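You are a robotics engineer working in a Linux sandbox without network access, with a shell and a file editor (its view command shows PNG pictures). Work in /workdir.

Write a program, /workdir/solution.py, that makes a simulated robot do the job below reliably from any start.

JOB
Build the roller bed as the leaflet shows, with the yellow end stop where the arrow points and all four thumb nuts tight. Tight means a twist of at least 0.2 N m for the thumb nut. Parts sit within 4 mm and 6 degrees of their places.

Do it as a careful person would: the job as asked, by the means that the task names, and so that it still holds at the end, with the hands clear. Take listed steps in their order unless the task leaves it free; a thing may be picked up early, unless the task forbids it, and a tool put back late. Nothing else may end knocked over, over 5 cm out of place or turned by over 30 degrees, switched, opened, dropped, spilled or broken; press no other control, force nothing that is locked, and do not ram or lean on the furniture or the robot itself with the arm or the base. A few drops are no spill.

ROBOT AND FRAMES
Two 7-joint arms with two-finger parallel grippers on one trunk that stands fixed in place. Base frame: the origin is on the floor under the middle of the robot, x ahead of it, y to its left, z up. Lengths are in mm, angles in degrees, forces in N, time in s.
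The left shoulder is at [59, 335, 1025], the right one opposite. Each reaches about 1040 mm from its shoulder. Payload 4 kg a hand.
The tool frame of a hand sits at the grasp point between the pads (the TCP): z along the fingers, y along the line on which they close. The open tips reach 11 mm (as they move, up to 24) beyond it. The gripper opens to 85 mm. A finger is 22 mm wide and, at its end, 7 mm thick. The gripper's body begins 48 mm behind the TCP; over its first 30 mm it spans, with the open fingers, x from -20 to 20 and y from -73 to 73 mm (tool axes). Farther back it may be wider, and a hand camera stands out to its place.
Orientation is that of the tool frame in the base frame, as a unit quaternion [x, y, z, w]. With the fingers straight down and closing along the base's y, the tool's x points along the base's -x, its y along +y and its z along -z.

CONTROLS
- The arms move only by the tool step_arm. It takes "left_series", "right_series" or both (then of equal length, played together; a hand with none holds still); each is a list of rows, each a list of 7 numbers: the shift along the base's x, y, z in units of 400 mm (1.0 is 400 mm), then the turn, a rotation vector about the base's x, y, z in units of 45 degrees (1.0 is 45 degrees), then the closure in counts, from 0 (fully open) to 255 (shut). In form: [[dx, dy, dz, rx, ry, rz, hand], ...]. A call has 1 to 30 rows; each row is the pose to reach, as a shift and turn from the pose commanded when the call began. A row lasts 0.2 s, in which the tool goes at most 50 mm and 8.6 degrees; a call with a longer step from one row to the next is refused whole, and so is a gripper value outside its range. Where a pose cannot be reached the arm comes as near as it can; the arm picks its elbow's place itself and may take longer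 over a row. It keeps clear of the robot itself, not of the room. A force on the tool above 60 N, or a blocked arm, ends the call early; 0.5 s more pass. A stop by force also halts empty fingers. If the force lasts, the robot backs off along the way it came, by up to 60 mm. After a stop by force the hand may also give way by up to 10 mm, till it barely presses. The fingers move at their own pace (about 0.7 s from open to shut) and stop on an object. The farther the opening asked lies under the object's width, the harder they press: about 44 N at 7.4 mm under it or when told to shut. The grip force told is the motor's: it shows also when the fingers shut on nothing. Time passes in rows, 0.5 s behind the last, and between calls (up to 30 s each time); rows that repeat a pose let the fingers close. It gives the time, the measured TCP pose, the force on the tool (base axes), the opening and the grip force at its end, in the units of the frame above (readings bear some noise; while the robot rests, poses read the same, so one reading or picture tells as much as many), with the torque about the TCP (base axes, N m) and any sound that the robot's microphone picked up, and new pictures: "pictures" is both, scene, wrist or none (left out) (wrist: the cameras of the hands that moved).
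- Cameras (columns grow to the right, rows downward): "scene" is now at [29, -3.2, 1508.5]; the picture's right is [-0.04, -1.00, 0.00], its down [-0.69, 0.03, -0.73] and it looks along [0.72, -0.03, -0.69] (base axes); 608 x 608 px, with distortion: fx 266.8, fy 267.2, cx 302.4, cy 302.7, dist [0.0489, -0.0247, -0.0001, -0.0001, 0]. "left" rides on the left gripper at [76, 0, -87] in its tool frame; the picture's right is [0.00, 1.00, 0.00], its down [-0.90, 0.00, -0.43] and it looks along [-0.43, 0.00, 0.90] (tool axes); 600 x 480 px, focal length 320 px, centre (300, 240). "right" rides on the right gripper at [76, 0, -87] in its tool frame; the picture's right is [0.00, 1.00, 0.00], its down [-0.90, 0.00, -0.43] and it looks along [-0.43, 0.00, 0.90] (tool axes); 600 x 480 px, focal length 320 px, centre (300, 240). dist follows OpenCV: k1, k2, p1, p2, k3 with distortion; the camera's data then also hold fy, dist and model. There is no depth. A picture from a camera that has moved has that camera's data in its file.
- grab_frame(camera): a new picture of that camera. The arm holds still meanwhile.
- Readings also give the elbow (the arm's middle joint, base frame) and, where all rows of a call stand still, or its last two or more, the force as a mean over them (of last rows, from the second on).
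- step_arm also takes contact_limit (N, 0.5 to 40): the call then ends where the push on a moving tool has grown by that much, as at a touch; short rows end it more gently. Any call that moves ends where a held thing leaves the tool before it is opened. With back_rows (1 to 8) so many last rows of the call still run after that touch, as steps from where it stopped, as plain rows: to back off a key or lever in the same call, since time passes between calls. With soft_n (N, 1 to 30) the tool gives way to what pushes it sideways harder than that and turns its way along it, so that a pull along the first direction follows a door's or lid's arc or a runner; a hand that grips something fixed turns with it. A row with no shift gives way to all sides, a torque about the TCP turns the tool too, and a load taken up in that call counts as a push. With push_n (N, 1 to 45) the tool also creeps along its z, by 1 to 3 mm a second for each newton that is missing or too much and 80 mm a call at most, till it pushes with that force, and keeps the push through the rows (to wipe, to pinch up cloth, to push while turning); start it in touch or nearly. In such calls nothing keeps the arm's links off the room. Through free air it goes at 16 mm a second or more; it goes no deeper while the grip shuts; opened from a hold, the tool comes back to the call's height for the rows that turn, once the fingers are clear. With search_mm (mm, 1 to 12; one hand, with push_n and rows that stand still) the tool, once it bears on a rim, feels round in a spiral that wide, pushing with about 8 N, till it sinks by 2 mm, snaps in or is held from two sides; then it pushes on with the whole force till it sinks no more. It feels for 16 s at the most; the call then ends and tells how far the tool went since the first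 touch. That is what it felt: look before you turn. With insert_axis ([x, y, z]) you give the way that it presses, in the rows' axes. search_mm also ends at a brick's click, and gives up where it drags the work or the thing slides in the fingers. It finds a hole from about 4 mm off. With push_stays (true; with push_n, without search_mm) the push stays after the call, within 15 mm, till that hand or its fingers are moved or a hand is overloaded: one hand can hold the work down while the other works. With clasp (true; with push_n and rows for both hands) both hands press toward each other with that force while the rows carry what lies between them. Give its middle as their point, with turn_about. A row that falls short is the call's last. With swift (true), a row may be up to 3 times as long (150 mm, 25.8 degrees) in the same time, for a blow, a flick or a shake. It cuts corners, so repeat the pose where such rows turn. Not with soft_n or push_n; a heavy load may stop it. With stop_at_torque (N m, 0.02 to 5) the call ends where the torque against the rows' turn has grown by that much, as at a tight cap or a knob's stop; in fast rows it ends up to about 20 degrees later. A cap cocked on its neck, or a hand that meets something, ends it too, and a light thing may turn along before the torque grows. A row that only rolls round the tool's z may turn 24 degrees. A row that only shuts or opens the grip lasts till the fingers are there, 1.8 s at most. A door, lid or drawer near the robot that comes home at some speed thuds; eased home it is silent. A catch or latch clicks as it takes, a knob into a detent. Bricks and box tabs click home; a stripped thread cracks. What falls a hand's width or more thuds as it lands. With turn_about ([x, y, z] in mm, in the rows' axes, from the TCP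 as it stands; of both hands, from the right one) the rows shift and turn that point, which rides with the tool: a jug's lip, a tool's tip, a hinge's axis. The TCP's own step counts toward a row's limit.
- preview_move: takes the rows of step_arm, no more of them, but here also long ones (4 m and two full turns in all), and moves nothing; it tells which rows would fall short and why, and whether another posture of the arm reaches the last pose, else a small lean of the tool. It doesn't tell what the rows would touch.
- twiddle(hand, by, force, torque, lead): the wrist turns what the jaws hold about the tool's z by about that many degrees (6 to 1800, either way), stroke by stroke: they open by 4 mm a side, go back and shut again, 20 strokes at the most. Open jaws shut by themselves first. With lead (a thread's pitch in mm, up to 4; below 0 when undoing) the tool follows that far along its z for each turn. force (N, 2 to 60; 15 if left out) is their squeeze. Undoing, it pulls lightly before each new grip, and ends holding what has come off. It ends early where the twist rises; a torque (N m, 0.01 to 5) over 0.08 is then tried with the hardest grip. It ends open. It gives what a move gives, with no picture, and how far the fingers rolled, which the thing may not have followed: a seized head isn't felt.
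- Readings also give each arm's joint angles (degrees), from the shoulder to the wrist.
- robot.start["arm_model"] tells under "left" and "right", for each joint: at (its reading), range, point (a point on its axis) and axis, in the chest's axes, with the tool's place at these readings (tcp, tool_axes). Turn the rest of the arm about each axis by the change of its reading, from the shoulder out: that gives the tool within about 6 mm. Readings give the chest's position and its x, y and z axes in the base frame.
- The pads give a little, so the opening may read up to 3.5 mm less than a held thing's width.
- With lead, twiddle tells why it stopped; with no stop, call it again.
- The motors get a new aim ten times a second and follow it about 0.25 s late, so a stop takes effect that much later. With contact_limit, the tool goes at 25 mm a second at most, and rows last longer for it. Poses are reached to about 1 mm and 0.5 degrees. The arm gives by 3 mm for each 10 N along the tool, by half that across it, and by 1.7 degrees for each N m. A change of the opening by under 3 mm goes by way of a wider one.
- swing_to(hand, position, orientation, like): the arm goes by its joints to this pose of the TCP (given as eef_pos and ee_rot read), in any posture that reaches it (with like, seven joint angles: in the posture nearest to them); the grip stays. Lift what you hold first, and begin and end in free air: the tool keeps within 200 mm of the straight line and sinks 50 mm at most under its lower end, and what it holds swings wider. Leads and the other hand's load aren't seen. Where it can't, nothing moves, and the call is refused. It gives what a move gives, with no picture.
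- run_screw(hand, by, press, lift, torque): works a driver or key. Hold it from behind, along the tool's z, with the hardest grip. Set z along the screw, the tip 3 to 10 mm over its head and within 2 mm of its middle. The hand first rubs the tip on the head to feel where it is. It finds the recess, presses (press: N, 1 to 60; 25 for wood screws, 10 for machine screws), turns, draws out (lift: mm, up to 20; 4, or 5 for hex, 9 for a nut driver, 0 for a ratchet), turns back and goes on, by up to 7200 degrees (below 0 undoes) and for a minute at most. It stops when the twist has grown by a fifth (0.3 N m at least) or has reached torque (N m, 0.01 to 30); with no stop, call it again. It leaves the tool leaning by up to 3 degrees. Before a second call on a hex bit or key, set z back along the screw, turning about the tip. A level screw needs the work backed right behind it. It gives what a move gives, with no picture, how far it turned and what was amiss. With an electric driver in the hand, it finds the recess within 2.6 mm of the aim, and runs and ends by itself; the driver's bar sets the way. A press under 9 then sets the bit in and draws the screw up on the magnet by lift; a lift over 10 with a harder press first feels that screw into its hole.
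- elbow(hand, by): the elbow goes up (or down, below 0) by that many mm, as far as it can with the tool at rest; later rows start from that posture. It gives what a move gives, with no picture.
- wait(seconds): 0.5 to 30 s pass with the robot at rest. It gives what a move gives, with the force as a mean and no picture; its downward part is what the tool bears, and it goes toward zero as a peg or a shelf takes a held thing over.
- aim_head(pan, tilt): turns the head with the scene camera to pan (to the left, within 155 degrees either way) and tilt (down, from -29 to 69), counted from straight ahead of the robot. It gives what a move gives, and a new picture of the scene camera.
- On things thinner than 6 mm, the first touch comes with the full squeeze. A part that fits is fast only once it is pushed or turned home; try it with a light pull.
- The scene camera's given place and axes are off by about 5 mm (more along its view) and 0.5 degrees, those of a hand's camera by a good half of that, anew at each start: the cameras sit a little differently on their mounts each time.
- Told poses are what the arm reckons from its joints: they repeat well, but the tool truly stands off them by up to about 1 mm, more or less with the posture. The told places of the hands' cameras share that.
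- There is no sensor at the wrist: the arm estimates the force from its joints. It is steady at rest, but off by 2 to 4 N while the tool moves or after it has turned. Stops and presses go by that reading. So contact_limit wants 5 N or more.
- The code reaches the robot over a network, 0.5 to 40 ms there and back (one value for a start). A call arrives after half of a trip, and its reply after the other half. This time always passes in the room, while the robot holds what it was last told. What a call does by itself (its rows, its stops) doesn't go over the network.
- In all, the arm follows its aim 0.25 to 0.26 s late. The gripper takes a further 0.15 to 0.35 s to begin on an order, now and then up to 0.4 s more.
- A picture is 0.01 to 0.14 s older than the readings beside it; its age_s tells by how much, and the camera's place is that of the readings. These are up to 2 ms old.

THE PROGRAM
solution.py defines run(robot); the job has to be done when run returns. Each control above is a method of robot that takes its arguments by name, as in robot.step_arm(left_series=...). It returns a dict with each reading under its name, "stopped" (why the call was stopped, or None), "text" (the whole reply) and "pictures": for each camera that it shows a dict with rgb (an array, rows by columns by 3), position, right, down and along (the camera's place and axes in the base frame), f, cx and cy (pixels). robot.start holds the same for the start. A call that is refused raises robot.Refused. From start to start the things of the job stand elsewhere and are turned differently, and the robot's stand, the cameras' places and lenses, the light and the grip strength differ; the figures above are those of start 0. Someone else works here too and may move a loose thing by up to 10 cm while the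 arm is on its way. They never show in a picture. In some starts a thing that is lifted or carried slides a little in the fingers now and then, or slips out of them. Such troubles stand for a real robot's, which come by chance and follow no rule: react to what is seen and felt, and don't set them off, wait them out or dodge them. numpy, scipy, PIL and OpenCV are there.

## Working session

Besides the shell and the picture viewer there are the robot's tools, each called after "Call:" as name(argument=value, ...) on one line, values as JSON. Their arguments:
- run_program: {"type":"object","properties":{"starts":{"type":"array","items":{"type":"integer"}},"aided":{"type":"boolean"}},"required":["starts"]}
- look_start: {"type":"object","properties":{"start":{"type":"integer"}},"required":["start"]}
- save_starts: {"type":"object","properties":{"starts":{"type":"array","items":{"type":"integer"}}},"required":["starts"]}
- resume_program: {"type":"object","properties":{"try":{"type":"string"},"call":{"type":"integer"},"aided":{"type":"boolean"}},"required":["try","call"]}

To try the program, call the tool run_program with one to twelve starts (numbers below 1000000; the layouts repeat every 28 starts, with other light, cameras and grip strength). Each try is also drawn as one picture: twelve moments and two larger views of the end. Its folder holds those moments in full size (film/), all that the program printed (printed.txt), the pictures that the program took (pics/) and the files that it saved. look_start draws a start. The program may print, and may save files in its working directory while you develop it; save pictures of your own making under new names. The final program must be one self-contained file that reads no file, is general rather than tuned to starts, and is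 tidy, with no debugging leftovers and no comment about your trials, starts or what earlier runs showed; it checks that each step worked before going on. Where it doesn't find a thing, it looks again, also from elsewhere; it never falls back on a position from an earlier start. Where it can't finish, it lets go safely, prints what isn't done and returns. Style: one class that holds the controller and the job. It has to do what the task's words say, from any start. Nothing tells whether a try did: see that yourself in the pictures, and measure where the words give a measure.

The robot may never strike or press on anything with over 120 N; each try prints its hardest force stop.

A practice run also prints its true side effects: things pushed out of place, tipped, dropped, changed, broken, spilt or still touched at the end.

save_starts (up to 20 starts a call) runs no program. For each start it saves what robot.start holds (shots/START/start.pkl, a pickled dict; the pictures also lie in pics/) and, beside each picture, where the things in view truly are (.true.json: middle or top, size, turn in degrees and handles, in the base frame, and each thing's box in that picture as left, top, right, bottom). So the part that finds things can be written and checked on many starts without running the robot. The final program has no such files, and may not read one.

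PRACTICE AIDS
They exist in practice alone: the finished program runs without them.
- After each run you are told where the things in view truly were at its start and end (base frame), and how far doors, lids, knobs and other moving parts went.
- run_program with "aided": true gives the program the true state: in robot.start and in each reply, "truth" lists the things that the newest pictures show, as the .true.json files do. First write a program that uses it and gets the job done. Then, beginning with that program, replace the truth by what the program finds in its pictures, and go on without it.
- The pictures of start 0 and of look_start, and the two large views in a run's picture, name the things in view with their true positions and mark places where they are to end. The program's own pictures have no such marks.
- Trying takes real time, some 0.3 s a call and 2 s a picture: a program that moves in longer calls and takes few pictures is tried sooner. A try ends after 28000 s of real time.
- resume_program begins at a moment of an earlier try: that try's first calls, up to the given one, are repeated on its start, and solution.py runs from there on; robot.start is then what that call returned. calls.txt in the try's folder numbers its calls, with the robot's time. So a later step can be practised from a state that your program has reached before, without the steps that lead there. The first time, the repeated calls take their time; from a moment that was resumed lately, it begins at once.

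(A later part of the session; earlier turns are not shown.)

```bash
cd /workdir && sed -n 1,340p src/c_job.py
```

```text
    # ------------------------------------------------------------ moving

    def measured(self, hand):
        tool = pose(*self.reading[hand + "_eef_pos"])
        tool[:3, :3] = Rotation.from_quat(self.reading[hand + "_ee_rot"]).as_matrix()
        return tool

    def row(self, hand, goal):
        start = self.aim[hand]
        turn = Rotation.from_matrix(goal[:3, :3] @ start[:3, :3].T).as_rotvec(degrees=True)
        closure = np.clip(255 * (1 - self.opening[hand] / 85.3), 0, 255)
        return np.r_[(goal - start)[:3, 3] / 400, turn / 45, closure].tolist()

    def follow(self, tracks, **stops):
        """Takes hands through lists of poses. Tells whether nothing stopped them."""
        for first in range(0, max(map(len, tracks.values())), 30):
            stretch = {hand: track[first:first + 30] for hand, track in tracks.items()}
            series = {hand + "_series": [self.row(hand, step) for step in stretch[hand]] for hand in tracks}
            self.reading = self.robot.step_arm(**series, **stops)
            for hand in tracks:
                self.aim[hand] = stretch[hand][-1]
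            self.note("move", hands=list(tracks))
            if self.reading["stopped"]:
                self.aim.update({hand: self.measured(hand) for hand in tracks})
            self.check_hold()
            if self.reading["stopped"]:
                return False
        return True

    def check_hold(self):
        for hand, part in self.held.items():
            if part and self.reading[hand + "_width"] < 0.5 * part.width:
                self.held[hand], self.parts = None, self.others(part)
                raise RuntimeError(f"the {part.name} slipped out of the fingers")

    def move(self, goals, pace=45.0, **stops):
        """Takes hands straight to their goals, pace mm a row at most."""
        starts = {hand: figures(self.aim[hand]) for hand in goals}
        ways = {hand: figures(goals[hand]) - starts[hand] for hand in goals}
        count = int(max(max(norm(way[:3]) / pace, norm(way[3:]) / 7.5) for way in ways.values())) + 1
        shares = np.minimum(np.arange(1, count + 2) / count, 1)
        return self.follow({hand: [pose(*starts[hand] + share * ways[hand]) for share in shares] for hand in goals},
                           **stops)

    def wiggle(self, hand, place, height, size):
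        """Lowers the held part to a height over a place, to and fro in all directions so that holes find their studs."""
        goal, shares = self.over(hand, place, height), np.arange(1, 29) / 28
        drop = self.aim[hand][2, 3] - goal[2, 3]
        sways = [pose(z=drop * max(1 - share / 0.8, 0), yaw=360 * share)[:3] @ [size * np.sin(8 * np.pi * share), 0, 0, 1]
                 for share in shares]
        self.follow({hand: [pose(*sway) @ goal for sway in sways] + [goal] * 2})

    def glide(self, hand, goal):
        """A move through free air, where the arm should end as aimed."""
        for _ in range(2):
            if not self.move({hand: goal}, 35.0 if self.held[hand] else 45.0):
                raise RuntimeError(f"the {hand} hand was stopped: {self.reading['stopped']}")
            error = offset(goal, self.measured(hand))
            if norm(error[:3]) < 1.8 and norm(error[3:]) < 0.8:
                return
            self.aim[hand] = self.measured(hand)
            if norm(error[:3]) > 12:
                raise RuntimeError(f"the {hand} hand didn't get where it was sent")

    def obstacles(self, part):
        """Points on everything but this part."""
        return np.vstack([carry(other.pose, other.model.skin) for other in self.others(part)] + [[0, 0, TABLE]])

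    def safe_height(self, hand):
        """The lowest TCP height at which the hand and what it holds pass over everything."""
        part = self.held[hand]
        top = self.obstacles(part)[:, 2].max()
        if not part:
            return top + 50
        return top + 18 + self.aim[hand][2, 3] - carry(self.aim[hand] @ part.grip, part.model.skin)[:, 2].min()

    def travel(self, hand, goal):
        """Up, across and down; a held part is turned first and then carried along the middle of the table."""
        height, start = self.safe_height(hand), self.aim[hand]
        across = raised(goal, max(height - goal[2, 3], 0))
        route = [raised(start, max(height - start[2, 3], 0))]
        if self.held[hand] and abs(start[1, 3] - goal[1, 3]) > 60:
            lane = pose(LANE - goal[0, 3]) @ across
            route += [pose(y=start[1, 3] - goal[1, 3]) @ lane, lane]
        for step in route + [across, goal]:
            if norm(offset(self.aim[hand], step)) > 0.5:
                self.glide(hand, step)

    def set_opening(self, hand, opening):
        self.opening[hand] = opening
        self.reading = self.robot.step_arm(**{hand + "_series": [self.row(hand, self.aim[hand])]})
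        self.note("grip", hands=[hand])

    def close_on(self, hand, name, width):
        self.set_opening(hand, 0.0)
        if not -3.5 < self.reading[hand + "_width"] - width < 2:
            raise RuntimeError(f"the fingers didn't close on the {name}")

    @staticmethod
    def lookout(hand, place=LOOKOUTS[0]):
        """From here a hand's camera looks down on its half of the table."""
        return tool_pose(place[0], place[1] * HANDS[hand] - 20, TABLE + place[2], lean=27)

    def unfold(self):
        """Swings the arms to their lookouts, with the elbows up and the wrists mid-range; one may have to wait for the other."""
        for hand in [*HANDS] * 2:
            goal = self.lookout(hand)
            if norm(offset(goal, self.measured(hand))) > 5:
                with suppress(self.robot.Refused):
                    self.reading = self.robot.swing_to(
                        hand=hand, position=goal[:3, 3].tolist(), like=[5, 10, 0, 90, 0, 55, 0],
                        orientation=Rotation.from_matrix(goal[:3, :3]).as_quat().tolist())
                    self.aim[hand] = self.measured(hand) if self.reading["stopped"] else goal

    def overview(self, place):
        """Pictures of the table from both hands."""
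        self.opening = dict.fromkeys(HANDS, 85.0)
        self.move({hand: self.lookout(hand, place) for hand in HANDS})
        return [self.look(hand) for hand in HANDS]

    def make_way(self, hand):
        """Parks the other arm to the side."""
        other, = HANDS.keys() - {hand}
        parked = tool_pose(520, 430 * HANDS[other], TABLE + 260, lean=10)
        if norm(offset(self.aim[other], parked)) > 10:
            self.travel(other, parked)

    # ------------------------------------------------------------ choosing hand and grasp

    @staticmethod
    def stretch(hand, tool):
        """From the shoulder to the wrist."""
        return tool[:3, 3] - WRIST * tool[:3, 2] - SHOULDER * [1, HANDS[hand], 1]

    def strain(self, hand, tool):
        """How awkward a pose is for an arm."""
        stretch, lean = self.stretch(hand, tool), np.degrees(np.arcsin(np.clip(tool[2, 0], -1, 1)))
        length, outward, across = norm(stretch), heading(tool) * HANDS[hand], -tool[1, 3] * HANDS[hand]
        if not 300 < length < FULL_REACH or abs(outward) > 125 or across > 260 or lean < -28 or tool[2, 2] > -0.38:
            return HOPELESS
        slope = np.arcsin(stretch[2] / length) - np.arccos((length ** 2 + FOREARM ** 2 - UPPER_ARM ** 2) / (2 * length * FOREARM))
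        forearm = np.r_[np.cos(slope) * stretch[:2] / norm(stretch[:2]), np.sin(slope)]
        wrist_bend = np.degrees(np.arccos(forearm @ tool[:3, 2]))
        excesses = length - EASY_REACH, 2 * (25 - wrist_bend), wrist_bend - 100, outward - 45, across - 150, abs(lean - 18) - 22
        return sum(max(excess, 0) for excess in excesses) + 0.01 * length + 0.05 * abs(outward)

    def ways(self, parts, grasps, goals, hands=HANDS, room=lambda tool, width: 0):
        """For each hand, grasp and part, the easiest of the goals to bring it to; room rates the fingers' room there."""
        for hand, grasp in product(hands, grasps):
            starts = [(self.strain(hand, raised(part.pose @ turn @ grasp.pose, 0.7 * LOOK)), part, turn)
                      for part in parts for turn in part.posture.turns
                      if (part.pose @ turn @ grasp.pose)[2, 0] < 0.72]  # leaning further, the fingers hide the part
            if any(start[0] < HOPELESS for start in starts):
                cost, goal = cheapest([(self.strain(hand, raised(goal @ grasp.pose, 50)), goal) for goal in goals],
                                      lambda goal: room(goal @ grasp.pose, grasp.width))
                cost += grasp.dislike + 12 * self.setbacks * np.random.random()  # after a setback, try it differently
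                for strain, part, turn in starts:
                    yield cost + strain, SimpleNamespace(hand=hand, grasp=grasp, part=part, start=part.pose @ turn, goal=goal)

    def crowding(self, part, tool, width):
        """How much the open gripper lacks room among the things round a part."""
        points = carry(inv(tool), self.obstacles(part))
        points = points[norm(points, axis=1) < 200]
        return 25 * max(4 - distances(points, np.r_[gripper_solids(width + 16), CAMERA_BODY]).min(initial=4), 0)

    def easiest(self, ways):
        """The way with the least strain on the arm and the most room for the fingers, if there is one."""
        least, way = cheapest(
            [(cost + 2 * abs(sway), SimpleNamespace(**vars(way), sway=pose(y=sway)))
             for cost, way in ways if cost < HOPELESS for sway in way.grasp.sways],
            lambda way: self.crowding(way.part, way.start @ way.grasp.pose @ way.sway, way.grasp.width))
        self.note("plan", *([way.part.name, way.hand, round(least), way.sway[1, 3], figures(way.start @ way.grasp.pose).round(), figures(way.goal @ way.grasp.pose).round()] if way else []))
        return way

    # ------------------------------------------------------------ taking and placing

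    def sight(self, hand, part):
        """Makes sure by a close picture that a part lies where it is thought to."""
        view, expected = self.look(hand), part.pose
        if part is self.base:
            return self.track_base(view)
        if self.measure(view, part, LYING):
            self.mind_notches(view, part)
            if abs(offset(expected, part.pose)[5]) < 90:
                return
        self.parts = self.others(part)
        raise RuntimeError(f"the {part.name} isn't where it was")

    def take_hold(self, way):
        """Looks at a part from above, and closes the fingers on it."""
        if not way:
            raise RuntimeError("a part is out of the hands' reach")
        hand, part, width, grasp = way.hand, way.part, way.grasp.width, way.grasp.pose @ way.sway
        part.pose = way.start
        self.make_way(hand)
        self.opening[hand] = 60.0
        self.travel(hand, raised(part.pose @ grasp, LOOK))
        self.sight(hand, part)
        self.opening[hand] = width + 16.0
        self.glide(hand, pose(*35 * (part.pose @ part.posture.frame)[:3, 2]) @ part.pose @ grasp)
        self.sight(hand, part)
        self.move({hand: part.pose @ grasp}, 5.0, contact_limit=14)
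        if norm(offset(part.pose @ grasp, self.aim[hand])[:3]) > 4:
            raise RuntimeError(f"the fingers met something on their way to the {part.name}")
        self.close_on(hand, part.name, width)

    def pick(self, way):
        self.take_hold(way)
        part = self.held[way.hand] = way.part
        part.grip, part.width = inv(way.grasp.pose), way.grasp.width

    def measure_held(self, view, hand):
        part = self.held[hand]
        if not self.measure(view, part, HELD, (12, 8, 5, 3, 2, 2), [view.tool @ slide @ part.grip for slide in SLIDES[1:]]):
            raise RuntimeError(f"the {part.name} isn't in the fingers as it was taken")
        part.grip = inv(view.tool) @ part.pose

    def misfit(self, part, slot):
        """How far the two ends of a part are from where a slot has them, in the slot's axes."""
        ends = np.outer(SIGNS, [part.model.edges[:, 0].max(), 0, 0])
        return carry(inv(self.base.pose @ slot) @ part.pose, ends) - ends

    def inspect(self, hand, slot):
        """Measures the held part and the base in one picture, and gives the misfit."""
        view = self.look(hand)
        self.measure_held(view, hand)
        self.track_base(view)
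        self.note("misfit", self.misfit(self.held[hand], slot).round(2).ravel(), self.reading[hand + "_contact_force"])
        return self.misfit(self.held[hand], slot)

    def over(self, hand, place, height):
        """The tool pose that has the held part so high over a place."""
        return raised(place, height) @ inv(self.held[hand].grip)

    def line_up(self, hand, slot):
        """Brings the held part right over its slot."""
        hover = KINDS[self.held[hand].name].hover
        for _ in range(4):
            self.glide(hand, self.over(hand, self.base.pose @ slot, hover))
            if abs(self.inspect(hand, slot) - [0, 0, hover]).max() < 3:
                return
        raise RuntimeError(f"the {self.held[hand].name} doesn't keep still in the fingers")

    def pass_ledges(self, hand, slot, ledges, size):
        """Works the held part down past the heights at which its holes may catch. Tells whether it went."""
        self.move({hand: self.over(hand, self.base.pose @ slot, max(ledges) + 1)}, 3.0)
        self.wiggle(hand, self.base.pose @ slot, min(ledges) - 4.5, size)
        return self.inspect(hand, slot)[:, 2].max() < min(ledges) - 1.8

    def thread_on(self, hand, slot, size):
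        """Lowers a rail, keeper or stop onto its two studs, and a rail on past the ends of their threads."""
        tips = [z for _, y, z in carry(inv(slot), STUDS) if abs(y) < 1]
        if not self.pass_ledges(hand, slot, tips, size):
            return False
        if min(tips) > RAIL and not any(self.pass_ledges(hand, slot, [RAIL], size) for size in (3, 4, 2.5, 4.5)):
            return False
        self.move({hand: self.over(hand, level(self.held[hand].pose), slot[2, 3] + 0.3)}, 4.0, contact_limit=14)
        self.inspect(hand, slot)
        return True

    def lay_in(self, hand, slot):
        """Lowers a roller into its notches."""
        self.move({hand: self.over(hand, self.base.pose @ slot, 0.3)}, 4.0, contact_limit=14)
        return self.inspect(hand, slot)[:, 2].max() < 4.5

    def start_nut(self, hand, slot, size):
        """Sets a nut on its stud; if it stays on the tip, the hand feels round for the stud."""
        self.move({hand: self.over(hand, self.base.pose @ slot, 4)})
        self.wiggle(hand, self.base.pose @ slot, -0.5, size / 2)
        if self.inspect(hand, slot)[:, 2].mean() < 1.5:
            return True
        self.follow({hand: [self.aim[hand]] * 3}, push_n=10, search_mm=4, insert_axis=[0, 0, -1])
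        self.aim[hand] = self.measured(hand)
        return self.inspect(hand, slot)[:, 2].mean() < 1.5

    def lower(self, hand, slot, size):
        """Lowers the held part into its slot. Tells whether it is ready to be let go."""
        name = self.held[hand].name
        if name == "roller":
            return self.lay_in(hand, slot)
        return self.start_nut(hand, slot, size) if name == "nut" else self.thread_on(hand, slot, size)

    def release(self, hand):
        part, self.held[hand] = self.held[hand], None
        self.set_opening(hand, part.width + 8.0)
        self.glide(hand, raised(self.aim[hand], 40))

    def seat(self, hand, slot):
        part = self.held[hand]
        hover = KINDS[part.name].hover
        above = self.over(hand, self.base.pose @ slot, hover)
        self.travel(hand, raised(above, max(self.safe_height(hand) - above[2, 3], 0)))
        self.inspect(hand, slot)
        for size in (2, 3, 4, 2.5):
            self.line_up(hand, slot)
            if self.lower(hand, slot, size):
                return self.release(hand)
            self.move({hand: raised(self.aim[hand], hover - self.misfit(part, slot)[:, 2].min())}, 6.0)
        raise RuntimeError(f"the {part.name} doesn't go into its place")

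    def check_seated(self, hand, part, slot):
        """Looks whether a part that has been let go sits in its slot."""
        self.opening[hand] = 60.0
        self.glide(hand, raised(self.aim[hand], 50))
        view = self.look(hand)
        part.pose = self.base.pose @ slot
        self.track_base(view)
        part.pose = self.base.pose @ slot
        if not self.measure(view, part, np.array([3, 3, 3, 0.3, 1, 1])) or self.slot_index(part) is None:
            self.parts = self.others(part)
            raise RuntimeError(f"the {part.name} isn't seen to sit in its place")
        self.note("seated", self.misfit(part, slot).round(2).ravel())

    def slot_index(self, part):
        """Which of the open slots a part sits in, if any; a nut may have run down its stud."""
        for index, slot in enumerate(self.open_slots.get(part.name, [])):
            for turn, run in product(KINDS[part.name].postures[0].turns, (0, 3, NUT_RUN) if part.name == "nut" else (0,)):
                upright = part.pose[2, 2] > 0.99 or part.name == "roller"
                if upright and abs(self.misfit(part, raised(slot @ turn, -run))).max() <= 3.5:
                    return index
        return None

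    def finish(self, part):
        """Takes a part that sits in an open slot as a piece of the base; a nut is tightened first."""
        index = self.slot_index(part)
        slot, edges = self.open_slots[part.name][index], part.model.edges
        if part.name == "nut":
            slot = raised(slot, -NUT_RUN)
            self.tighten(part, slot)
        edges = np.c_[carry(slot, edges[:, :3]), edges[:, 3:6] @ slot[:3, :3].T, edges[:, 6]]
        self.base.model = shape([self.base.model.edges, edges], [*self.base.model.solids, *part.model.solids @ inv(slot)])
        self.parts = self.others(part)
        self.seated.append((part.name, slot))
        del self.open_slots[part.name][index]
        self.setbacks = 0

    # ------------------------------------------------------------ tightening

    @staticmethod
```

```bash
cd /workdir && sed -n 341,670p src/c_job.py
```

```text
    def on_nut(nut, yaw, lift=0.0):
        return tool_pose(*nut.pose[:2, 3], nut.pose[2, 3] + 10 + fingertip(NUT) + lift, yaw)

    def stroke(self, hand, nut):
        """Turns a nut by one stroke with a light grip; the open fingers go back above the fins. Tells whether all went smoothly."""
        yaws = np.linspace(STROKE / 2, -STROKE / 2, 8)
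        self.opening[hand] = NUT - 2.5
        turned = self.follow({hand: [self.on_nut(nut, yaw, (yaw - yaws[0]) / 360 * PITCH) for yaw in yaws]})
        if not turned or self.reading[hand + "_width"] < NUT - 2.4:
            return False
        nut.pose = raised(nut.pose, -STROKE / 360 * PITCH)
        self.opening[hand] = NUT + 8.0
        self.follow({hand: [self.aim[hand]] + [self.on_nut(nut, yaw, 12) for yaw in yaws[::-1]] + [self.on_nut(nut, yaws[0])] * 2})
        return norm(offset(self.on_nut(nut, yaws[0]), self.measured(hand))[:3]) < 2.5

    def twist(self, hand, nut):
        """Turns a nut on in small steps with the hardest grip, and gives the greatest twist that it bore."""
        self.set_opening(hand, 0.0)
        twists = [0.0]
        for yaw in np.arange(STROKE / 2 - 6, -STROKE / 4, -6):
            self.follow({hand: [self.on_nut(nut, yaw)] * 2})
            twists.append(self.reading[hand + "_wrist_torque"][2] - WRIST_FRICTION)
            if twists[-1] >= FIRM:
                break
        self.note("twists", np.round(twists, 2), self.reading[hand + "_grasp_force"])
        return max(twists)

    def tighten(self, nut, seat):
        """Runs a nut that rests on its stud down to its seat, and on till it is tight."""
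        hand = min(HANDS, key=lambda hand: norm(self.stretch(hand, self.on_nut(nut, 0))))
        self.make_way(hand)
        self.opening[hand], twist = NUT + 8.0, 0.0
        for _ in range(6):
            self.travel(hand, raised(self.on_nut(nut, STROKE / 2), 35))
            view = self.look(hand)
            self.track_base(view)
            if not self.measure(view, nut, np.array([3, 3, 4, 0.1, 0.1, 0.1])):
                raise RuntimeError("a nut isn't on its stud any more")
            gap = self.misfit(nut, seat)[:, 2].mean()
            self.note("gap", round(gap, 2), round(twist, 2))
            if twist >= TIGHT + 0.02 and gap < 2:
                return
            if not self.move({hand: self.on_nut(nut, STROKE / 2)}, 5.0, contact_limit=14):
                raise RuntimeError("the fingers met something on their way to a nut")
            smooth = all(self.stroke(hand, nut) for _ in range(round(gap / PITCH * 360 / STROKE) + 1))
            twist = self.twist(hand, nut) if smooth else 0.0
            self.set_opening(hand, NUT + 8.0)
        raise RuntimeError("a nut doesn't get tight")

    def install(self, parts):
        """Brings one of these parts to an open slot; rollers fill the bed from its middle."""
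        slots, upright = self.open_slots[parts[0].name], parts[0].posture
        if parts[0].name == "roller":
            slots = [slot for slot in slots if abs(slot[0, 3]) == min(abs(other[0, 3]) for other in slots)]
        goals = [self.base.pose @ slot @ turn for slot in slots for turn in upright.turns]
        way = self.easiest(self.ways(parts, upright.grasps, goals))
        self.pick(way)
        slot = inv(self.base.pose) @ way.goal
        self.seat(way.hand, slot)
        self.check_seated(way.hand, way.part, slot)
        self.finish(way.part)

    # ------------------------------------------------------------ putting parts down and righting them

    def free_places(self, part, lie, keep_free=NOWHERE):
        """Poses with room for a part to lie in this posture, near where parts were laid out."""
        solids = [keep_free] + [other.model.solids @ inv(other.pose) for other in self.others(part)]
        rests = [place for name, place in self.laid_out if name == "roller"]
        if part.name == "roller":
            places = [place @ turn for place in rests for turn in lie.turns]
        else:
            solids += [ROLLER_REST @ inv(place) for place in rests]
            places = [level(place) @ pose(x, y, 0, yaw) @ lie.resting
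                      for (name, place), x, y, yaw in product(self.laid_out, (0, 50, -50), (0, 12, -12), range(0, 360, 45))
                      if name in ("rail", "keeper", part.name)]
        solids = np.vstack(solids + [TABLE_EDGES])
        room = np.array([distances(carry(place, part.model.skin[::3]), solids).min() for place in places])
        return [place for place, gap in zip(places, room) if gap >= min(room.max(), 20)]

    def put_down(self, hand, place):
        part = self.held[hand]
        self.travel(hand, self.over(hand, place, 20))
        with suppress(RuntimeError):
            self.measure_held(self.look(hand), hand)
        self.move({hand: self.over(hand, place, -0.5)}, 4.0, contact_limit=10)
        self.release(hand)
        part.pose = place
        part.posture = max(KINDS[part.name].postures, key=lambda lie: lie.resting[2, :3] @ place[2, :3])
        part.stray = part.posture is not KINDS[part.name].postures[0]

    def put_away(self, hand):
        """Puts the held part down at the free place that is easiest to reach."""
        part = self.held[hand]
        _, place = cheapest([(self.strain(hand, self.over(hand, place, 50)), place) for place in self.free_places(part, part.posture)],
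                            lambda place: self.crowding(part, self.over(hand, place, 0), part.width))
        if place is None:
            raise RuntimeError(f"there is no place to put the {part.name}")
        self.put_down(hand, place)

    def way_aside(self, part, places):
        return self.easiest(self.ways([part], part.posture.grasps, places, room=lambda *hand: self.crowding(part, *hand)))

    def shift(self, way):
        self.pick(way)
        self.put_down(way.hand, way.goal)

    def meetings(self, part):
        """For a fallen bar: the hand that holds it out, its pose then, and the better posture in which the other takes it."""
        postures = KINDS[part.name].postures
        better = postures[:-1] if part.posture.resting[2, 2] < -0.9 else postures[:1]
        for (hand, side), yaw, lie in product(HANDS.items(), (0, 180), better):
            place = pose(*MEETING, roll=-45 * side) @ pose(yaw=yaw) @ inv(part.posture.frame)
            if (place @ lie.frame)[:3, 2] @ pose(roll=45 * side)[:3, 2] > 0.9:
                yield hand, place, lie

    def way_to_meeting(self, part):
        return self.easiest(way for hand, place, _ in self.meetings(part)
                            for way in self.ways([part], part.posture.grasps, [place], [hand]))

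    def hand_over(self, way):
        """Gives a fallen bar a quarter turn: one hand holds it out tilted, the other takes it and puts it down."""
        giver, part = way.hand, way.part
        taker, = HANDS.keys() - {giver}
        lie = next(lie for _, place, lie in self.meetings(part) if np.allclose(place, way.goal))
        self.pick(way)
        self.travel(giver, self.over(giver, way.goal, 0))
        self.measure_held(self.look(giver), giver)
        along = np.array([[0, 0, 15], [0, 0, -50]])
        theirs = carry(inv(part.grip), along)[:, 0]
        _, grasp = cheapest([(grasp.dislike + self.strain(taker, part.pose @ grasp.pose), grasp) for grasp in lie.grasps],
                            lambda grasp: 3 * max(70 - abs(carry(grasp.pose, along)[:, 0] - theirs).min(), 0))
        if not grasp:
            raise RuntimeError(f"the {part.name} can't be handed over")
        self.opening[taker] = grasp.width + 16.0
        self.glide(taker, pose(*60 * (part.pose @ lie.frame)[:3, 2]) @ part.pose @ grasp.pose)
        self.move({taker: part.pose @ grasp.pose}, 5.0, contact_limit=14)
        self.close_on(taker, part.name, grasp.width)
        away = pose(*70 * (part.pose @ part.posture.frame)[:3, 2])
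        self.held[giver], self.held[taker] = None, part
        self.set_opening(giver, part.width + 16.0)
        part.grip, part.width, part.posture = inv(grasp.pose), grasp.width, lie
        self.glide(giver, away @ self.aim[giver])
        self.make_way(taker)
        self.put_away(taker)

    def tidy(self, part):
        """Brings a part that has fallen a step nearer to standing upright at a free place."""
        postures = KINDS[part.name].postures
        if part.posture is postures[0] or part.name == "nut":
            better = [lie for lie in postures if lie.resting[2, 2] > part.posture.resting[2, 2]] or postures[:1]
            ways = (self.way_aside(part, self.free_places(part, lie)) for lie in better)
            return self.shift(next(filter(None, ways), None))
        way = self.way_to_meeting(part)
        if way:
            return self.hand_over(way)
        places = [place for place in self.free_places(part, part.posture)
                  if self.way_to_meeting(SimpleNamespace(**{**vars(part), "pose": place}))]
        self.shift(self.way_aside(part, places))

    # ------------------------------------------------------------ bringing the far studs within reach

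    def stud_reach(self, base_pose):
        """How far an arm must stretch to work upright over the worst stud."""
        studs = carry(base_pose, STUDS + [0, 0, 45])
        return max(min(norm(self.stretch(hand, tool_pose(*stud))) for hand in HANDS) for stud in studs)

    def plan_slide(self):
        """The shortest slide of the base that brings all studs within reach, and the parts that are in its way."""
        now, options = self.base.pose, []
        skew = heading(now) % 180 - 90
        for aside, share in product((0, 12, -12, 25, -25), (0.5, 1)):
            goal = pose(0, aside) @ now @ pose(yaw=-share * skew)
            while self.stud_reach(goal) > EASY_REACH + 5:
                goal = pose(-3) @ goal
            swept = np.vstack([KINDS["base"].model.solids @ inv(now @ nudge(done * offset(now, goal)))
                               for done in (0.25, 0.5, 0.75, 1)])
            gaps = [(distances(carry(part.pose, part.model.skin), swept).min(), part)
                    for part in self.others(self.base)]
            cost = norm((goal - now)[:2, 3]) + sum(150 if gap < 6 else 2 * max(20 - gap, 0) for gap, _ in gaps)
            options.append((cost, goal, swept, [part for gap, part in gaps if gap < 6]))
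        return min(options, key=lambda option: option[0])[1:]

    def slide_base(self):
        """Draws the base toward the robot by a rail or a keeper that sits on it."""
        goal, swept, in_the_way = self.plan_slide()
        self.note("slide", self.base.pose[:3, 3].round(), goal[:3, 3].round(), round(heading(goal)), [p.name for p in in_the_way])
        for part in in_the_way:
            self.shift(self.way_aside(part, self.free_places(part, part.posture, swept)))
        handle = "rail" if self.seated[-1][0] == "rail" else "keeper"
        handles = [SimpleNamespace(**{**vars(grasp), "pose": slot @ grasp.pose})
                   for name, slot in self.seated if name == handle for grasp in KINDS[name].postures[0].grasps]
        way = self.easiest(self.ways([self.base], handles, [goal]))
        self.take_hold(way)
        hand, grasp = way.hand, way.grasp.pose
        self.move({hand: pose(-3) @ goal @ grasp}, 5.0)
        self.base.pose = level(self.measured(hand) @ inv(grasp))
        self.move({hand: self.base.pose @ grasp}, 5.0)
        self.set_opening(hand, way.grasp.width + 16)
        self.glide(hand, raised(self.aim[hand], 90))
        self.track_base(self.look(hand))
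        self.slides += 1

    # ------------------------------------------------------------ taking stock

    def examine(self, name, middle):
        """Looks at a spot from three sides, and adds the part of this kind if one lies there."""
        hand, views = "left" if middle[1] > -20 else "right", []
        self.make_way(hand)
        self.opening[hand] = 85.0
        for back, aside in ((40, 0), (120, 110), (120, -110)):
            self.travel(hand, tool_pose(np.clip(middle[0] - back, 480, 820), np.clip(middle[1] + aside, -560, 560), TABLE + 170, lean=27))
            views.append(self.look(hand))
        _, proof, part = max(self.suspects(views, name, middle, 40, 2), key=lambda entry: entry[0], default=(0, 0, None))
        self.note("examine", name, middle.round(), round(proof, 2), *([figures(part.pose).round(1)] if part else []))
        if proof > KINDS[name].proof:
            part.posture = max(KINDS[name].postures, key=lambda lie: lie.resting[2, :3] @ part.pose[2, :3])
            part.stray = True
            self.parts.append(part)

    def hunt(self, name, views):
        """Examines the spots where the pictures most likely show a missing part."""
        suspects = [entry for view in views for entry in self.suspects([view], name, view.pose[:2, 3] + [150, 0], 280, 2)]
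        examined = []
        for weight, proof, part in sorted(suspects, key=lambda entry: -entry[0]):
            middle = part.pose[:2, 3]
            if self.missing(name) and len(examined) < 3 and all(norm(middle - other) > 35 for other in examined):
                self.note("suspect", name, round(weight, 1), round(proof, 2), figures(part.pose).round())
                examined.append(middle)
                self.examine(name, middle)

    def find_base_again(self, views):
        was, base = level(self.base.pose), self.base
        guesses = [was] + [guess for view in views for guess in self.likely_poses(
            view, base.model, pose(z=TABLE), np.ones_like(view.image[..., 0]), was[:2, 3], 130, 2)]
        fits = []
        for guess in guesses:
            base.pose = guess @ pose(yaw=180 * (guess[:3, 0] @ was[:3, 0] < 0))
            self.fit(views, [(base, LYING)])
            fits.append((np.mean([self.agreement(view, base) for view in views]), base.pose))
        base.pose = max(fits, key=lambda entry: entry[0])[1]
        self.note("base again", np.round([f[0] for f in fits], 2), offset(was, base.pose).round(1))

    def first_survey(self):
        """Finds the parts as they are laid out, and with their help how the cameras sit."""
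        for place in LOOKOUTS:
            views = self.overview(place)
            self.survey(views)
            if not self.missing("base"):
                break
        else:
            raise LookupError("the base is nowhere to be seen")
        self.base, = self.loose("base")
        self.calibrate(views)
        self.laid_out = [(part.name, part.pose) for part in self.others(self.base)]

    def take_stock(self):
        """Finds where everything is; what isn't where it was is hunted for from several lookouts."""
        self.unfold()
        if not self.base:
            self.first_survey()
        else:
            views = self.overview(LOOKOUTS[0])
            self.find_base_again(views)
            for part in self.others(self.base):
                nearest = min(views, key=lambda view: norm((view.pose - part.pose)[:3, 3]))
                was = part.pose
                if not self.measure(nearest, part, LYING) or norm(offset(was, part.pose)[:3]) > 5:
                    self.parts = self.others(part)
        for place, name in product(LOOKOUTS, self.open_slots):
            if self.missing(name):
                self.hunt(name, self.overview(place))

    def let_go(self, hand):
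        """Puts down what a hand holds, and lifts the hand clear."""
        part = self.held[hand]
        if part:
            with suppress(RuntimeError):
                if self.move({hand: raised(self.aim[hand], 45)}, 5.0, contact_limit=20):
                    self.put_away(hand)
        if self.held[hand]:
            self.held[hand], self.parts = None, self.others(part)
            self.move({hand: raised(self.aim[hand], TABLE - self.aim[hand][2, 3])}, 5.0, contact_limit=10)
        self.set_opening(hand, min(self.reading[hand + "_width"] + 8, 85))
        for _ in range(2):
            self.move({hand: raised(self.aim[hand], max(TABLE + 170 - self.aim[hand][2, 3], 0))})

    # ------------------------------------------------------------ the job

    def advance(self):
        """Does the next thing: fallen parts come first, then the leaflet's next step."""
        name = next(name for name, slots in self.open_slots.items() if slots)
        strays = [part for part in self.parts if part.stray]
        placed = [part for part in self.loose(name) if self.slot_index(part) is not None]
        handle = self.seated and self.seated[-1][0] != "roller"
        if placed:
            self.finish(placed[0])
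        elif strays and strays[0].posture is KINDS[name].postures[0]:
            self.install(strays[:1])
        elif strays:
            self.tidy(strays[0])
        elif handle and self.slides < 3 and self.stud_reach(self.base.pose) > EASY_REACH + 20:
            self.slide_base()
        elif self.loose(name):
            self.install(self.loose(name))
        else:
            raise LookupError(f"a {name} is nowhere to be seen")

    def build(self):
        """Does the job; after a setback it lets go, takes stock and goes on."""
        while any(self.open_slots.values()) and self.setbacks < PATIENCE:
            try:
                self.take_stock()
                while any(self.open_slots.values()):
                    self.advance()
            except (RuntimeError, self.robot.Refused) as setback:
                print(f"Setback: {setback}.")
                self.note("SETBACK", setback)
                self.setbacks += 1
            except LookupError as loss:
                print(f"Giving up: {loss}.")
                self.setbacks = PATIENCE
            for hand in HANDS:
                with suppress(RuntimeError, self.robot.Refused):
                    self.let_go(hand)
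        undone = [f"{len(slots)} x {name}" for name, slots in self.open_slots.items() if slots]
        print("Not done: " + ", ".join(undone) if undone else "The roller bed is built and its four nuts are tight.")
```

```bash
cd /workdir && cat src/dev.py src/script.py; cat t17.py dv.py lg; ls runs
```

```text
import pickle, traceback, os, time
np.set_printoptions(precision=2, suppress=True, linewidth=200)
class Counter:
    def __init__(s, robot, n=0): s.r = robot; s.n = n; s.start = robot.start; s.Refused = robot.Refused; s.last = None
    def __getattr__(s, k):
        f = getattr(s.r, k)
        def g(**a):
            s.n += 1; s.last = f(**a)
            if k in ('twiddle',): LOG.write(f'{s.n} {k} {a} -> {[l for l in s.last["text"].split(chr(10)) if not l.startswith(("left_","right_","chest","head"))]} {[q for q in s.last if not q.startswith(("left_","right_"))]}\n')
            return s.last
        return g
FULL={'base':'roller bed base','rail':'notched rail','keeper':'keeper strip','roller':'roller','stop':'end stop','nut':'thumb nut'}
class Dev(RollerBedBuilder):
    def note(s, *a, hands=(), view=None, part=None):
        l = s.reading; x = ''
        for h in hands:
            x += f" | {h[0]} {figures(s.aim[h]).round(1)[:5]} e{(figures(s.measured(h))-figures(s.aim[h])).round(1)} F{l[h+'_contact_force']} T{l[h+'_wrist_torque']} w{l[h+'_width']} J{[round(j) for j in l[h+'_joint angles']]}"
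        if hands and l['stopped']: x += ' STOP ' + str(l['stopped'])
        if hands and 'sound' in l['text'].lower(): x += ' SOUND ' + ' '.join(t for t in l['text'].split('\n') if 'sound' in t.lower())
        LOG.write(f"{s.robot.n} t{l['clock']:.0f} " + ' '.join(map(str, a)) + x + '\n'); LOG.flush()
        if view is not None: s.shots.setdefault(view.n, []).append(pickle.dumps((part.name, part.pose, a)))
    def look(s, hand):
        v = super().look(hand); v.n = s.robot.n
        pic = s.robot.last['pictures'][hand]
        pickle.dump(dict(pic=pic, hand=hand, truth=s.robot.last.get('truth'), state=s.state()), open(f'v{v.n:04d}.pkl', 'wb'))
        return v
    def state(s): return {k: v for k, v in s.__dict__.items() if k not in ('robot', 'shots')} | {'reading': {k: v for k, v in s.reading.items() if k != 'pictures'}}
    def truth(s, name, near):
        t = [t for t in s.robot.last.get('truth', []) if t['name'] == FULL[name]]
        if t:
            t = min(t, key=lambda t: norm(np.array(t['centre'][:2]) - near)); s.note('TRUTH', name, t['centre'], t['yaw'], t['tilt'], t['foot_top_z'])
    def examine(s, name, middle):
        super().examine(name, middle); s.truth(name, middle)
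    def finish(s, part):
        super().finish(part); s.checkpoint(part.name)
    def take_stock(s):
        s.checkpoint('stock'); super().take_stock(); s.checkpoint('stocked')
    def checkpoint(s, name):
        s.note('CHECKPOINT', name); pickle.dump(s.state(), open(f'c{s.robot.n:04d}.pkl', 'wb'))
def relink(j):
    for p in j.parts:
        p.posture = max(KINDS[p.name].postures, key=lambda lie: lie.resting[2, :3] @ p.posture.resting[2, :3])
        if p.name != 'base': p.model = KINDS[p.name].model
def run(robot):
    global LOG
    LOG = open('log.txt', 'w'); t0 = time.time()
    j = Dev(Counter(robot)); j.shots = {}; j.run_name = None; START = int(os.getcwd().split('start')[-1]) if 'start' in os.getcwd() else None; print(os.getcwd()) if START is None else 0
    for name, call in RESUME:
        state = pickle.load(open(f'/workdir/runs/{name}/c{call:04d}.pkl', 'rb'))
        if abs(state['reading']['clock'] - robot.start['clock']) < 3 and norm(np.subtract(state['reading']['left_eef_pos'], robot.start.get('left_eef_pos', state['reading']['left_eef_pos']))) < 2:
            j.__dict__.update(state); j.robot.n = call; j.run_name = name; relink(j)
    try: script(j)
    except Exception: LOG.write(traceback.format_exc()); print(traceback.format_exc()[-300:])
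    LOG.write(f'real {time.time()-t0:.0f}\n'); LOG.close()
RESUME=[]
def recover(j):
    for _ in range(3):
        try:
            for h in HANDS: j.let_go(h)
            j.take_stock()
            for _ in range(4):
                strays=[p for p in j.parts if p.stray]
                if not strays: break
                j.note('TIDY',strays[0].name,KINDS[strays[0].name].postures.index(strays[0].posture) if 0 else figures(strays[0].pose).round()); j.tidy(strays[0])
            j.note('RECOVERED',[n for n in j.open_slots if j.missing(n)]); j.setbacks=0; return
        except (RuntimeError,j.robot.Refused) as e: j.note('SETBACK',e); j.setbacks+=1; print(j.robot.n,e)
def drop(j,name,side,where=None,roll=0,pitch=0,h=40,move=None):
    part=max(j.loose(name),key=lambda p:side*p.pose[1,3])
    way=j.easiest(j.ways([part],part.posture.grasps,[(part.pose if where is None else where)@t for t in part.posture.turns]+([] if where is None else [where@pose(yaw=180)])))
    j.pick(way); hand=way.hand; j.note('DROP',name,roll,pitch,h)
    t=j.over(hand,way.goal,h); j.travel(hand,raised(t,30))
    j.move({hand:t@pose(z=15,roll=roll,pitch=pitch)@pose(z=-15)})
    j.held[hand]=None; j.parts=j.others(part); j.set_opening(hand,70)
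    recover(j)
def script(j):
    j.take_stock(); y=round(j.base.pose[1,3])
    B=j.base.pose
    if abs(y+26)<3:
        drop(j,'rail',1,roll=55,h=45); drop(j,'rail',1,roll=-55,h=45); drop(j,'rail',-1,roll=-75,h=110)
    elif abs(y+41)<3:
        drop(j,'stop',1,roll=60,h=45); drop(j,'keeper',1,roll=65,h=50); drop(j,'keeper',-1,roll=65,h=50)
    elif abs(y+32)<3:
        drop(j,'nut',-1,pitch=60,h=25); drop(j,'nut',1,pitch=60,h=60); drop(j,'nut',1,pitch=65,h=110); drop(j,'nut',-1,pitch=45,h=10)
    else:
        drop(j,'rail',1,where=B@pose(20,-50,12,10),h=65); drop(j,'roller',1,where=pose(650,230,758,90),h=60); drop(j,'keeper',-1,where=B@pose(90,0,12,50),h=65)
from dv import *
import sys
run=sys.argv[1]; name=sys.argv[2]; n=int(sys.argv[3]); middle=np.array([float(a) for a in sys.argv[4:6]])
import glob
ns=sorted(int(f[-8:-4]) for f in glob.glob(f'runs/{run}/v*.pkl')); ns=[k for k in ns if k<=n][-3:]
L3=[load(run,k) for k in ns]; j=L3[-1][0]; views=[]
for jj,v,d in L3: v.mount=j.mounts[d['hand']]; views.append(v)
t=time.time(); res=sorted(j.suspects(views,name,middle,40,2),key=lambda e:-e[0]); print(time.time()-t)
seen=[]
for w,p,part in res:
    if any(norm(offset(part.pose,q.pose))<3 for q in seen): continue
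    seen.append(part); print(round(w,1),round(p,2),figures(part.pose).round(1),[round(j.agreement(v,part),2) for v in views])
    if len(seen)>5: break
ims=[draw(j,v,[seen[0]],1.0) for v in views]
cv2.imwrite('pics/m.png',np.hstack(ims))
import pickle,sys,time
exec(open('/workdir/src/a_models.py').read()); exec(open('/workdir/src/b_vision.py').read()+open('/workdir/src/c_job.py').read())
from vis import L
from lay import things
np.set_printoptions(precision=2,suppress=True,linewidth=160)
NAMES={'roller bed base':'base','notched rail':'rail','keeper strip':'keeper','roller':'roller','end stop':'stop','thumb nut':'nut'}
def draw(job,view,parts,scale=2,grip=True):
    im=cv2.resize((np.clip(view.image,0,1)*255).astype(np.uint8)[:,:,::-1],None,fx=scale,fy=scale,interpolation=cv2.INTER_CUBIC)
    for part in parts:
        e=job.visible_edges(view,part)
        if len(e)<1: continue
        m=job.match(view,part,e,2)
        eye=(inv(part.pose)@view.pose@view.mount.pose)[:3,3]
        uv=job.pixels(view,carry(part.pose,outline(e,eye)))
        for q,o,c in zip(uv,m.miss,m.clear):
            cv2.circle(im,tuple((((q+.5)*scale-.5)*16).astype(int)),16,(0,255,0) if c>.3 and abs(o)<.7 else (0,200,255) if c>.3 and abs(o)<1.2 else (0,0,255),-1,cv2.LINE_AA,4)
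    return im
class Off(RollerBedBuilder):
    def __init__(s): pass
    def note(s,*a,**k):
        if s.loud: print(*a)
def load(run,n,loud=False):
    d=pickle.load(open(f'/workdir/runs/{run}/v{n:04d}.pkl','rb')); j=Off(); j.__dict__.update(d['state']); j.loud=loud
    return j,j.view_of(d['hand'],d['pic']),d
def relink(j):
    for p in j.parts:
        if hasattr(p,'posture'): p.posture = max(KINDS[p.name].postures, key=lambda lie: lie.resting[2, :3] @ p.posture.resting[2, :3])
        else: p.posture=KINDS[p.name].postures[0]; p.stray=False
        if p.name != 'base': p.model = KINDS[p.name].model
_load=load
def load(run,n,loud=False):
    j,v,d=_load(run,n,loud); relink(j); return j,v,d
#!/bin/bash
# lg run from to [pattern]
awk -v a=$2 -v b=$3 '$1+0>=a && $1+0<=b && $2 ~ /^t/' runs/$1/log.txt | grep -v -e search -e notches | grep -E "${4:-.}" | sed -E 's/ J\[[^]]*\]//g; s/ T\[[^]]*\]//g; s/  */ /g; s/\[ /[/g; s/stopped in row/row/; s/; the commanded pose is now the measured one//' | cut -c1-${W:-170}
002_start1
004_start0
005_start0
006_start0
007_start0
008_start0
008_start1
008_start15
008_start18
008_start22
008_start6
009_start0
009_start1
009_start13
009_start15
009_start18
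009_start21
009_start6
009_start8
010_start0
010_start15
010_start18
010_start8
011_start15
011_start18
011_start28
012_start15
012_start18
012_start28
012_start8
013_start28
014_start18
015_start28
016_start28
017_start28
018_start1
018_start10
018_start11
018_start12
018_start13
018_start2
018_start3
018_start4
018_start5
018_start6
018_start7
018_start9
019_start1
019_start2
019_start3
019_start4
020_start1
020_start3
020_start4
020_start5
021_start1
021_start2
021_start3
021_start4
022_start1
022_start2
022_start3
022_start4
```

```bash
cd /workdir && awk '$1+0>=44 && $1+0<=64' runs/022_start2/log.txt | grep -v -e search -e notches | sed -E 's/ T\[[^]]*\]//g; s/  */ /g; s/\[ /[/g' | cut -c1-200; echo; awk '($1+0>=178 && $1+0<=186) || ($1+0>=360 && $1+0<=366)' runs/022_start3/log.txt | grep -v -e search -e notches | sed -E 's/ T\[[^]]*\]//g; s/  */ /g; s/\[ /[/g' | cut -c1-200
```

```text
44 t90 move | r [578.8 -42.6 905.3 -88.5 0.3] e[-0. -0. -0.3 0. -0.2 -0.1] F[-0.9, 0.2, 0.9] w59.6 J[30, 56, 12, 45, -15, 92, -110]
45 t90 measure stop 0.84 0 [0.61 0. 0.19 0. -0.21 0. ]
46 t91 move | r [587.1 -42. 809.3 -88.7 0.3] e[-0.2 -0.2 -0.2 0.3 -0.1 -0.2] F[-1.9, 0.2, 1.3] w19.6 J[30, 62, 12, 50, -15, 82, -108]
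47 t91 measure stop 0.95 0 [0.22 -0.09 -0.23 0.01 -0.02 0. ]
48 t93 move | r [579. -41.8 775.2 -88.8 0.3] e[0.2 0.4 -0.5 0.4 -0.1 -0.2] F[1.4, 0.9, -1.4] w19.6 J[30, 63, 11, 54, -16, 77, -107]
49 t94 grip | r [579. -41.8 775.2 -88.8 0.3] e[0.2 0.3 -0.6 -0.2 -0.1 -0.1] F[0.8, 1.0, -1.5] w4.0 J[30, 63, 11, 54, -16, 77, -108]
50 t96 move | r [579. -41.8 845.2 -88.8 0.3] e[-0.1 -0.1 0.3 -0.2 -0. -0.2] F[0.6, 0.7, -1.5] w4.0 J[30, 58, 12, 50, -15, 85, -109]
51 t99 move | r [635. -19.2 929.2 -0. 0. ] e[0.4 -0.1 -0.3 0.2 0.2 -0.1] F[1.1, 0.2, -2.2] w4.0 J[-10, 54, -40, 71, -16, 51, -4]
52 t99 measure stop 0.9 0 [-0.52 -0.18 0.32 0.06 0.22 0.03]
53 t102 move | l [700.4 67.3 976. 0.4 0. ] e[0. -1. -0.5 0.1 0.3 0.1] F[3.0, 1.0, -0.8] w19.6 J[2, 54, -5, 52, -42, 75, 6]
54 t105 move | l [700.6 24.7 933.7 0.4 0. ] e[-0.1 -0.1 -0. 0.1 0.3 0.1] F[-0.3, -2.8, 0.9] w19.6 J[5, 56, -6, 54, -43, 69, 7]
55 t106 grip | l [700.6 24.7 933.7 0.4 0. ] e[-0.1 -0.1 0.3 0.3 0.2 0.1] F[0.0, -2.8, 1.3] w4.0 J[5, 56, -6, 54, -43, 69, 7]
56 t108 grip | r [635. -19.2 929.2 -0. 0. ] e[0.3 0.3 -0.3 0.2 0.2 -0.1] F[1.8, 0.2, -1.2] w20.0 J[-10, 54, -40, 71, -16, 51, -4]
57 t109 move | r [635.3 -68.6 978.8 -0. 0. ] e[0.2 -0.1 0.4 -0. -0.1 -0.1] F[1.2, -0.5, -0.7] w20.0 J[-15, 50, -41, 70, -16, 59, -4]
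58 t110 move | r [635.3 -68.6 982.2 -0. 0. ] e[-0. 0.3 -0.1 -0. -0.1 -0.1] F[1.3, -1.3, -1.0] w20.0 J[-15, 50, -40, 70, -16, 59, -4]
59 t112 move | r [520. -430. 1000. 0. -10.] e[-0.4 -0.4 0. 0. 0.1 0. ] F[0.2, 0.2, -0.8] w20.0 J[-33, 20, -26, 94, 8, 58, 6]
60 t115 move | l [650. 24.7 840.8 -94.7 0. ] e[30.4 1.2 60.2 62.6 -0.5 -29.4] F[0.0, -1.2, 1.1] w4.0 J[14, 78, 2, 2, -31, 108, 11]
60 t115 SETBACK the left hand didn't get where it was sent
61 t117 move | l [680.4 25.9 946. -32. -0.5] e[-2.5 -0.3 -22.6 0.1 -0.4 0.1] F[-0.6, -1.5, -0.8] w4.0 J[14, 76, 12, 1, -42, 109, 10]
62 t118 move | l [650. 25.9 845.6 -94.7 0. ] e[25.1 0.3 71.7 59.7 -1.3 -27.9] F[-0.8, -0.5, -0.2] w4.0 J[15, 76, 13, 2, -41, 109, 13]
63 t125 move | l [675.1 26.2 769.6 -34.9 -1.3] e[-0.4 -0.3 18.2 0. 0. 0. ] F[-0.9, 1.0, -1.0] w4.0 J[17, 76, 13, 26, -39, 89, 27] STOP stopped in row 30 (left hand): the force on the tool changed by a
64 t126 grip | l [674.7 25.9 787.8 -34.9 -1.3] e[-0.2 0.6 0. 0.1 0.1 0.1] F[0.4, 0.4, -1.3] w12.1 J[17, 76, 13, 26, -38, 89, 27]

178 t271 examine nut [910. -129.] 0.4 [922.2 -114.5 787.4 -92.9 -3.3 168.1]
178 t271 TRUTH nut [880.0, -342.0, 752.0] -179.0 90 [735.0, 770.0]
178 t271 suspect nut 8.5 0.47 [927. -15. 769. -56. -2. 360.]
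179 t275 move | r [520. -430. 1000. 0. -10.] e[-0.6 0. 0.3 0. -0.1 0. ] F[-0.8, 1.6, 1.2] w84.4 J[-31, 19, -23, 94, 7, 58, 7]
180 t278 move | l [820. -14.8 910. 0. -27. ] e[-0.5 -0. 0.3 0.1 0.3 0.2] F[0.0, -0.7, 0.5] w85.3 J[32, 71, 29, 16, -15, 71, -26]
182 t280 move | l [807. 95.2 910. 0. -27. ] e[-0.4 0.4 0.3 0.2 0.1 -0.1] F[0.5, -0.7, 0.3] w85.3 J[31, 56, 28, 50, -18, 52, -12]
184 t282 move | l [807. -124.8 910. 0. -27. ] e[-1.1 66.3 -0.4 -0.3 -0.3 0.1] F[0.2, -0.6, 1.3] w85.3 J[33, 76, 33, 2, -18, 79, -32]
184 t282 SETBACK the left hand didn't get where it was sent
185 t283 grip | l [805.9 -58.5 909.6 -0.3 -27.3] e[0.1 0. 0.2 0. 0. 0. ] F[0.3, -0.4, 1.8] w85.3 J[33, 76, 33, 2, -18, 79, -32]
186 t284 move | l [805.9 -58.5 910. -0.3 -27.3] e[-0.7 0.7 0. 0. 0.1 -0. ] F[0.8, -1.0, -0.9] w85.3 J[34, 75, 33, 4, -18, 78, -31]
360 t536 move | r [520. -430. 1000. 0. -10.] e[-0.1 1.1 -0.3 -0.3 0.1 0.3] F[0.9, 0.3, -0.9] w84.8 J[-20, 18, -8, 95, 0, 58, 12]
361 t539 move | l [820. -7.6 910. 0. -27. ] e[0.4 -0.5 -0.2 -0.1 -0.1 0.3] F[0.8, -0.5, 2.0] w85.3 J[32, 69, 24, 20, -10, 68, -26]
363 t541 move | l [797. 102.4 910. 0. -27. ] e[-0.1 0.4 -0.2 -0. -0.1 0.1] F[-0.5, -0.7, 0.2] w85.3 J[29, 54, 21, 54, -10, 48, -15]
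365 t543 move | l [797. -117.6 910. 0. -27. ] e[-1.1 44.5 -1.2 0.1 -0.3 -0. ] F[0.3, 0.1, 0.8] w85.3 J[35, 76, 28, 2, -13, 79, -34]
365 t543 SETBACK the left hand didn't get where it was sent
```

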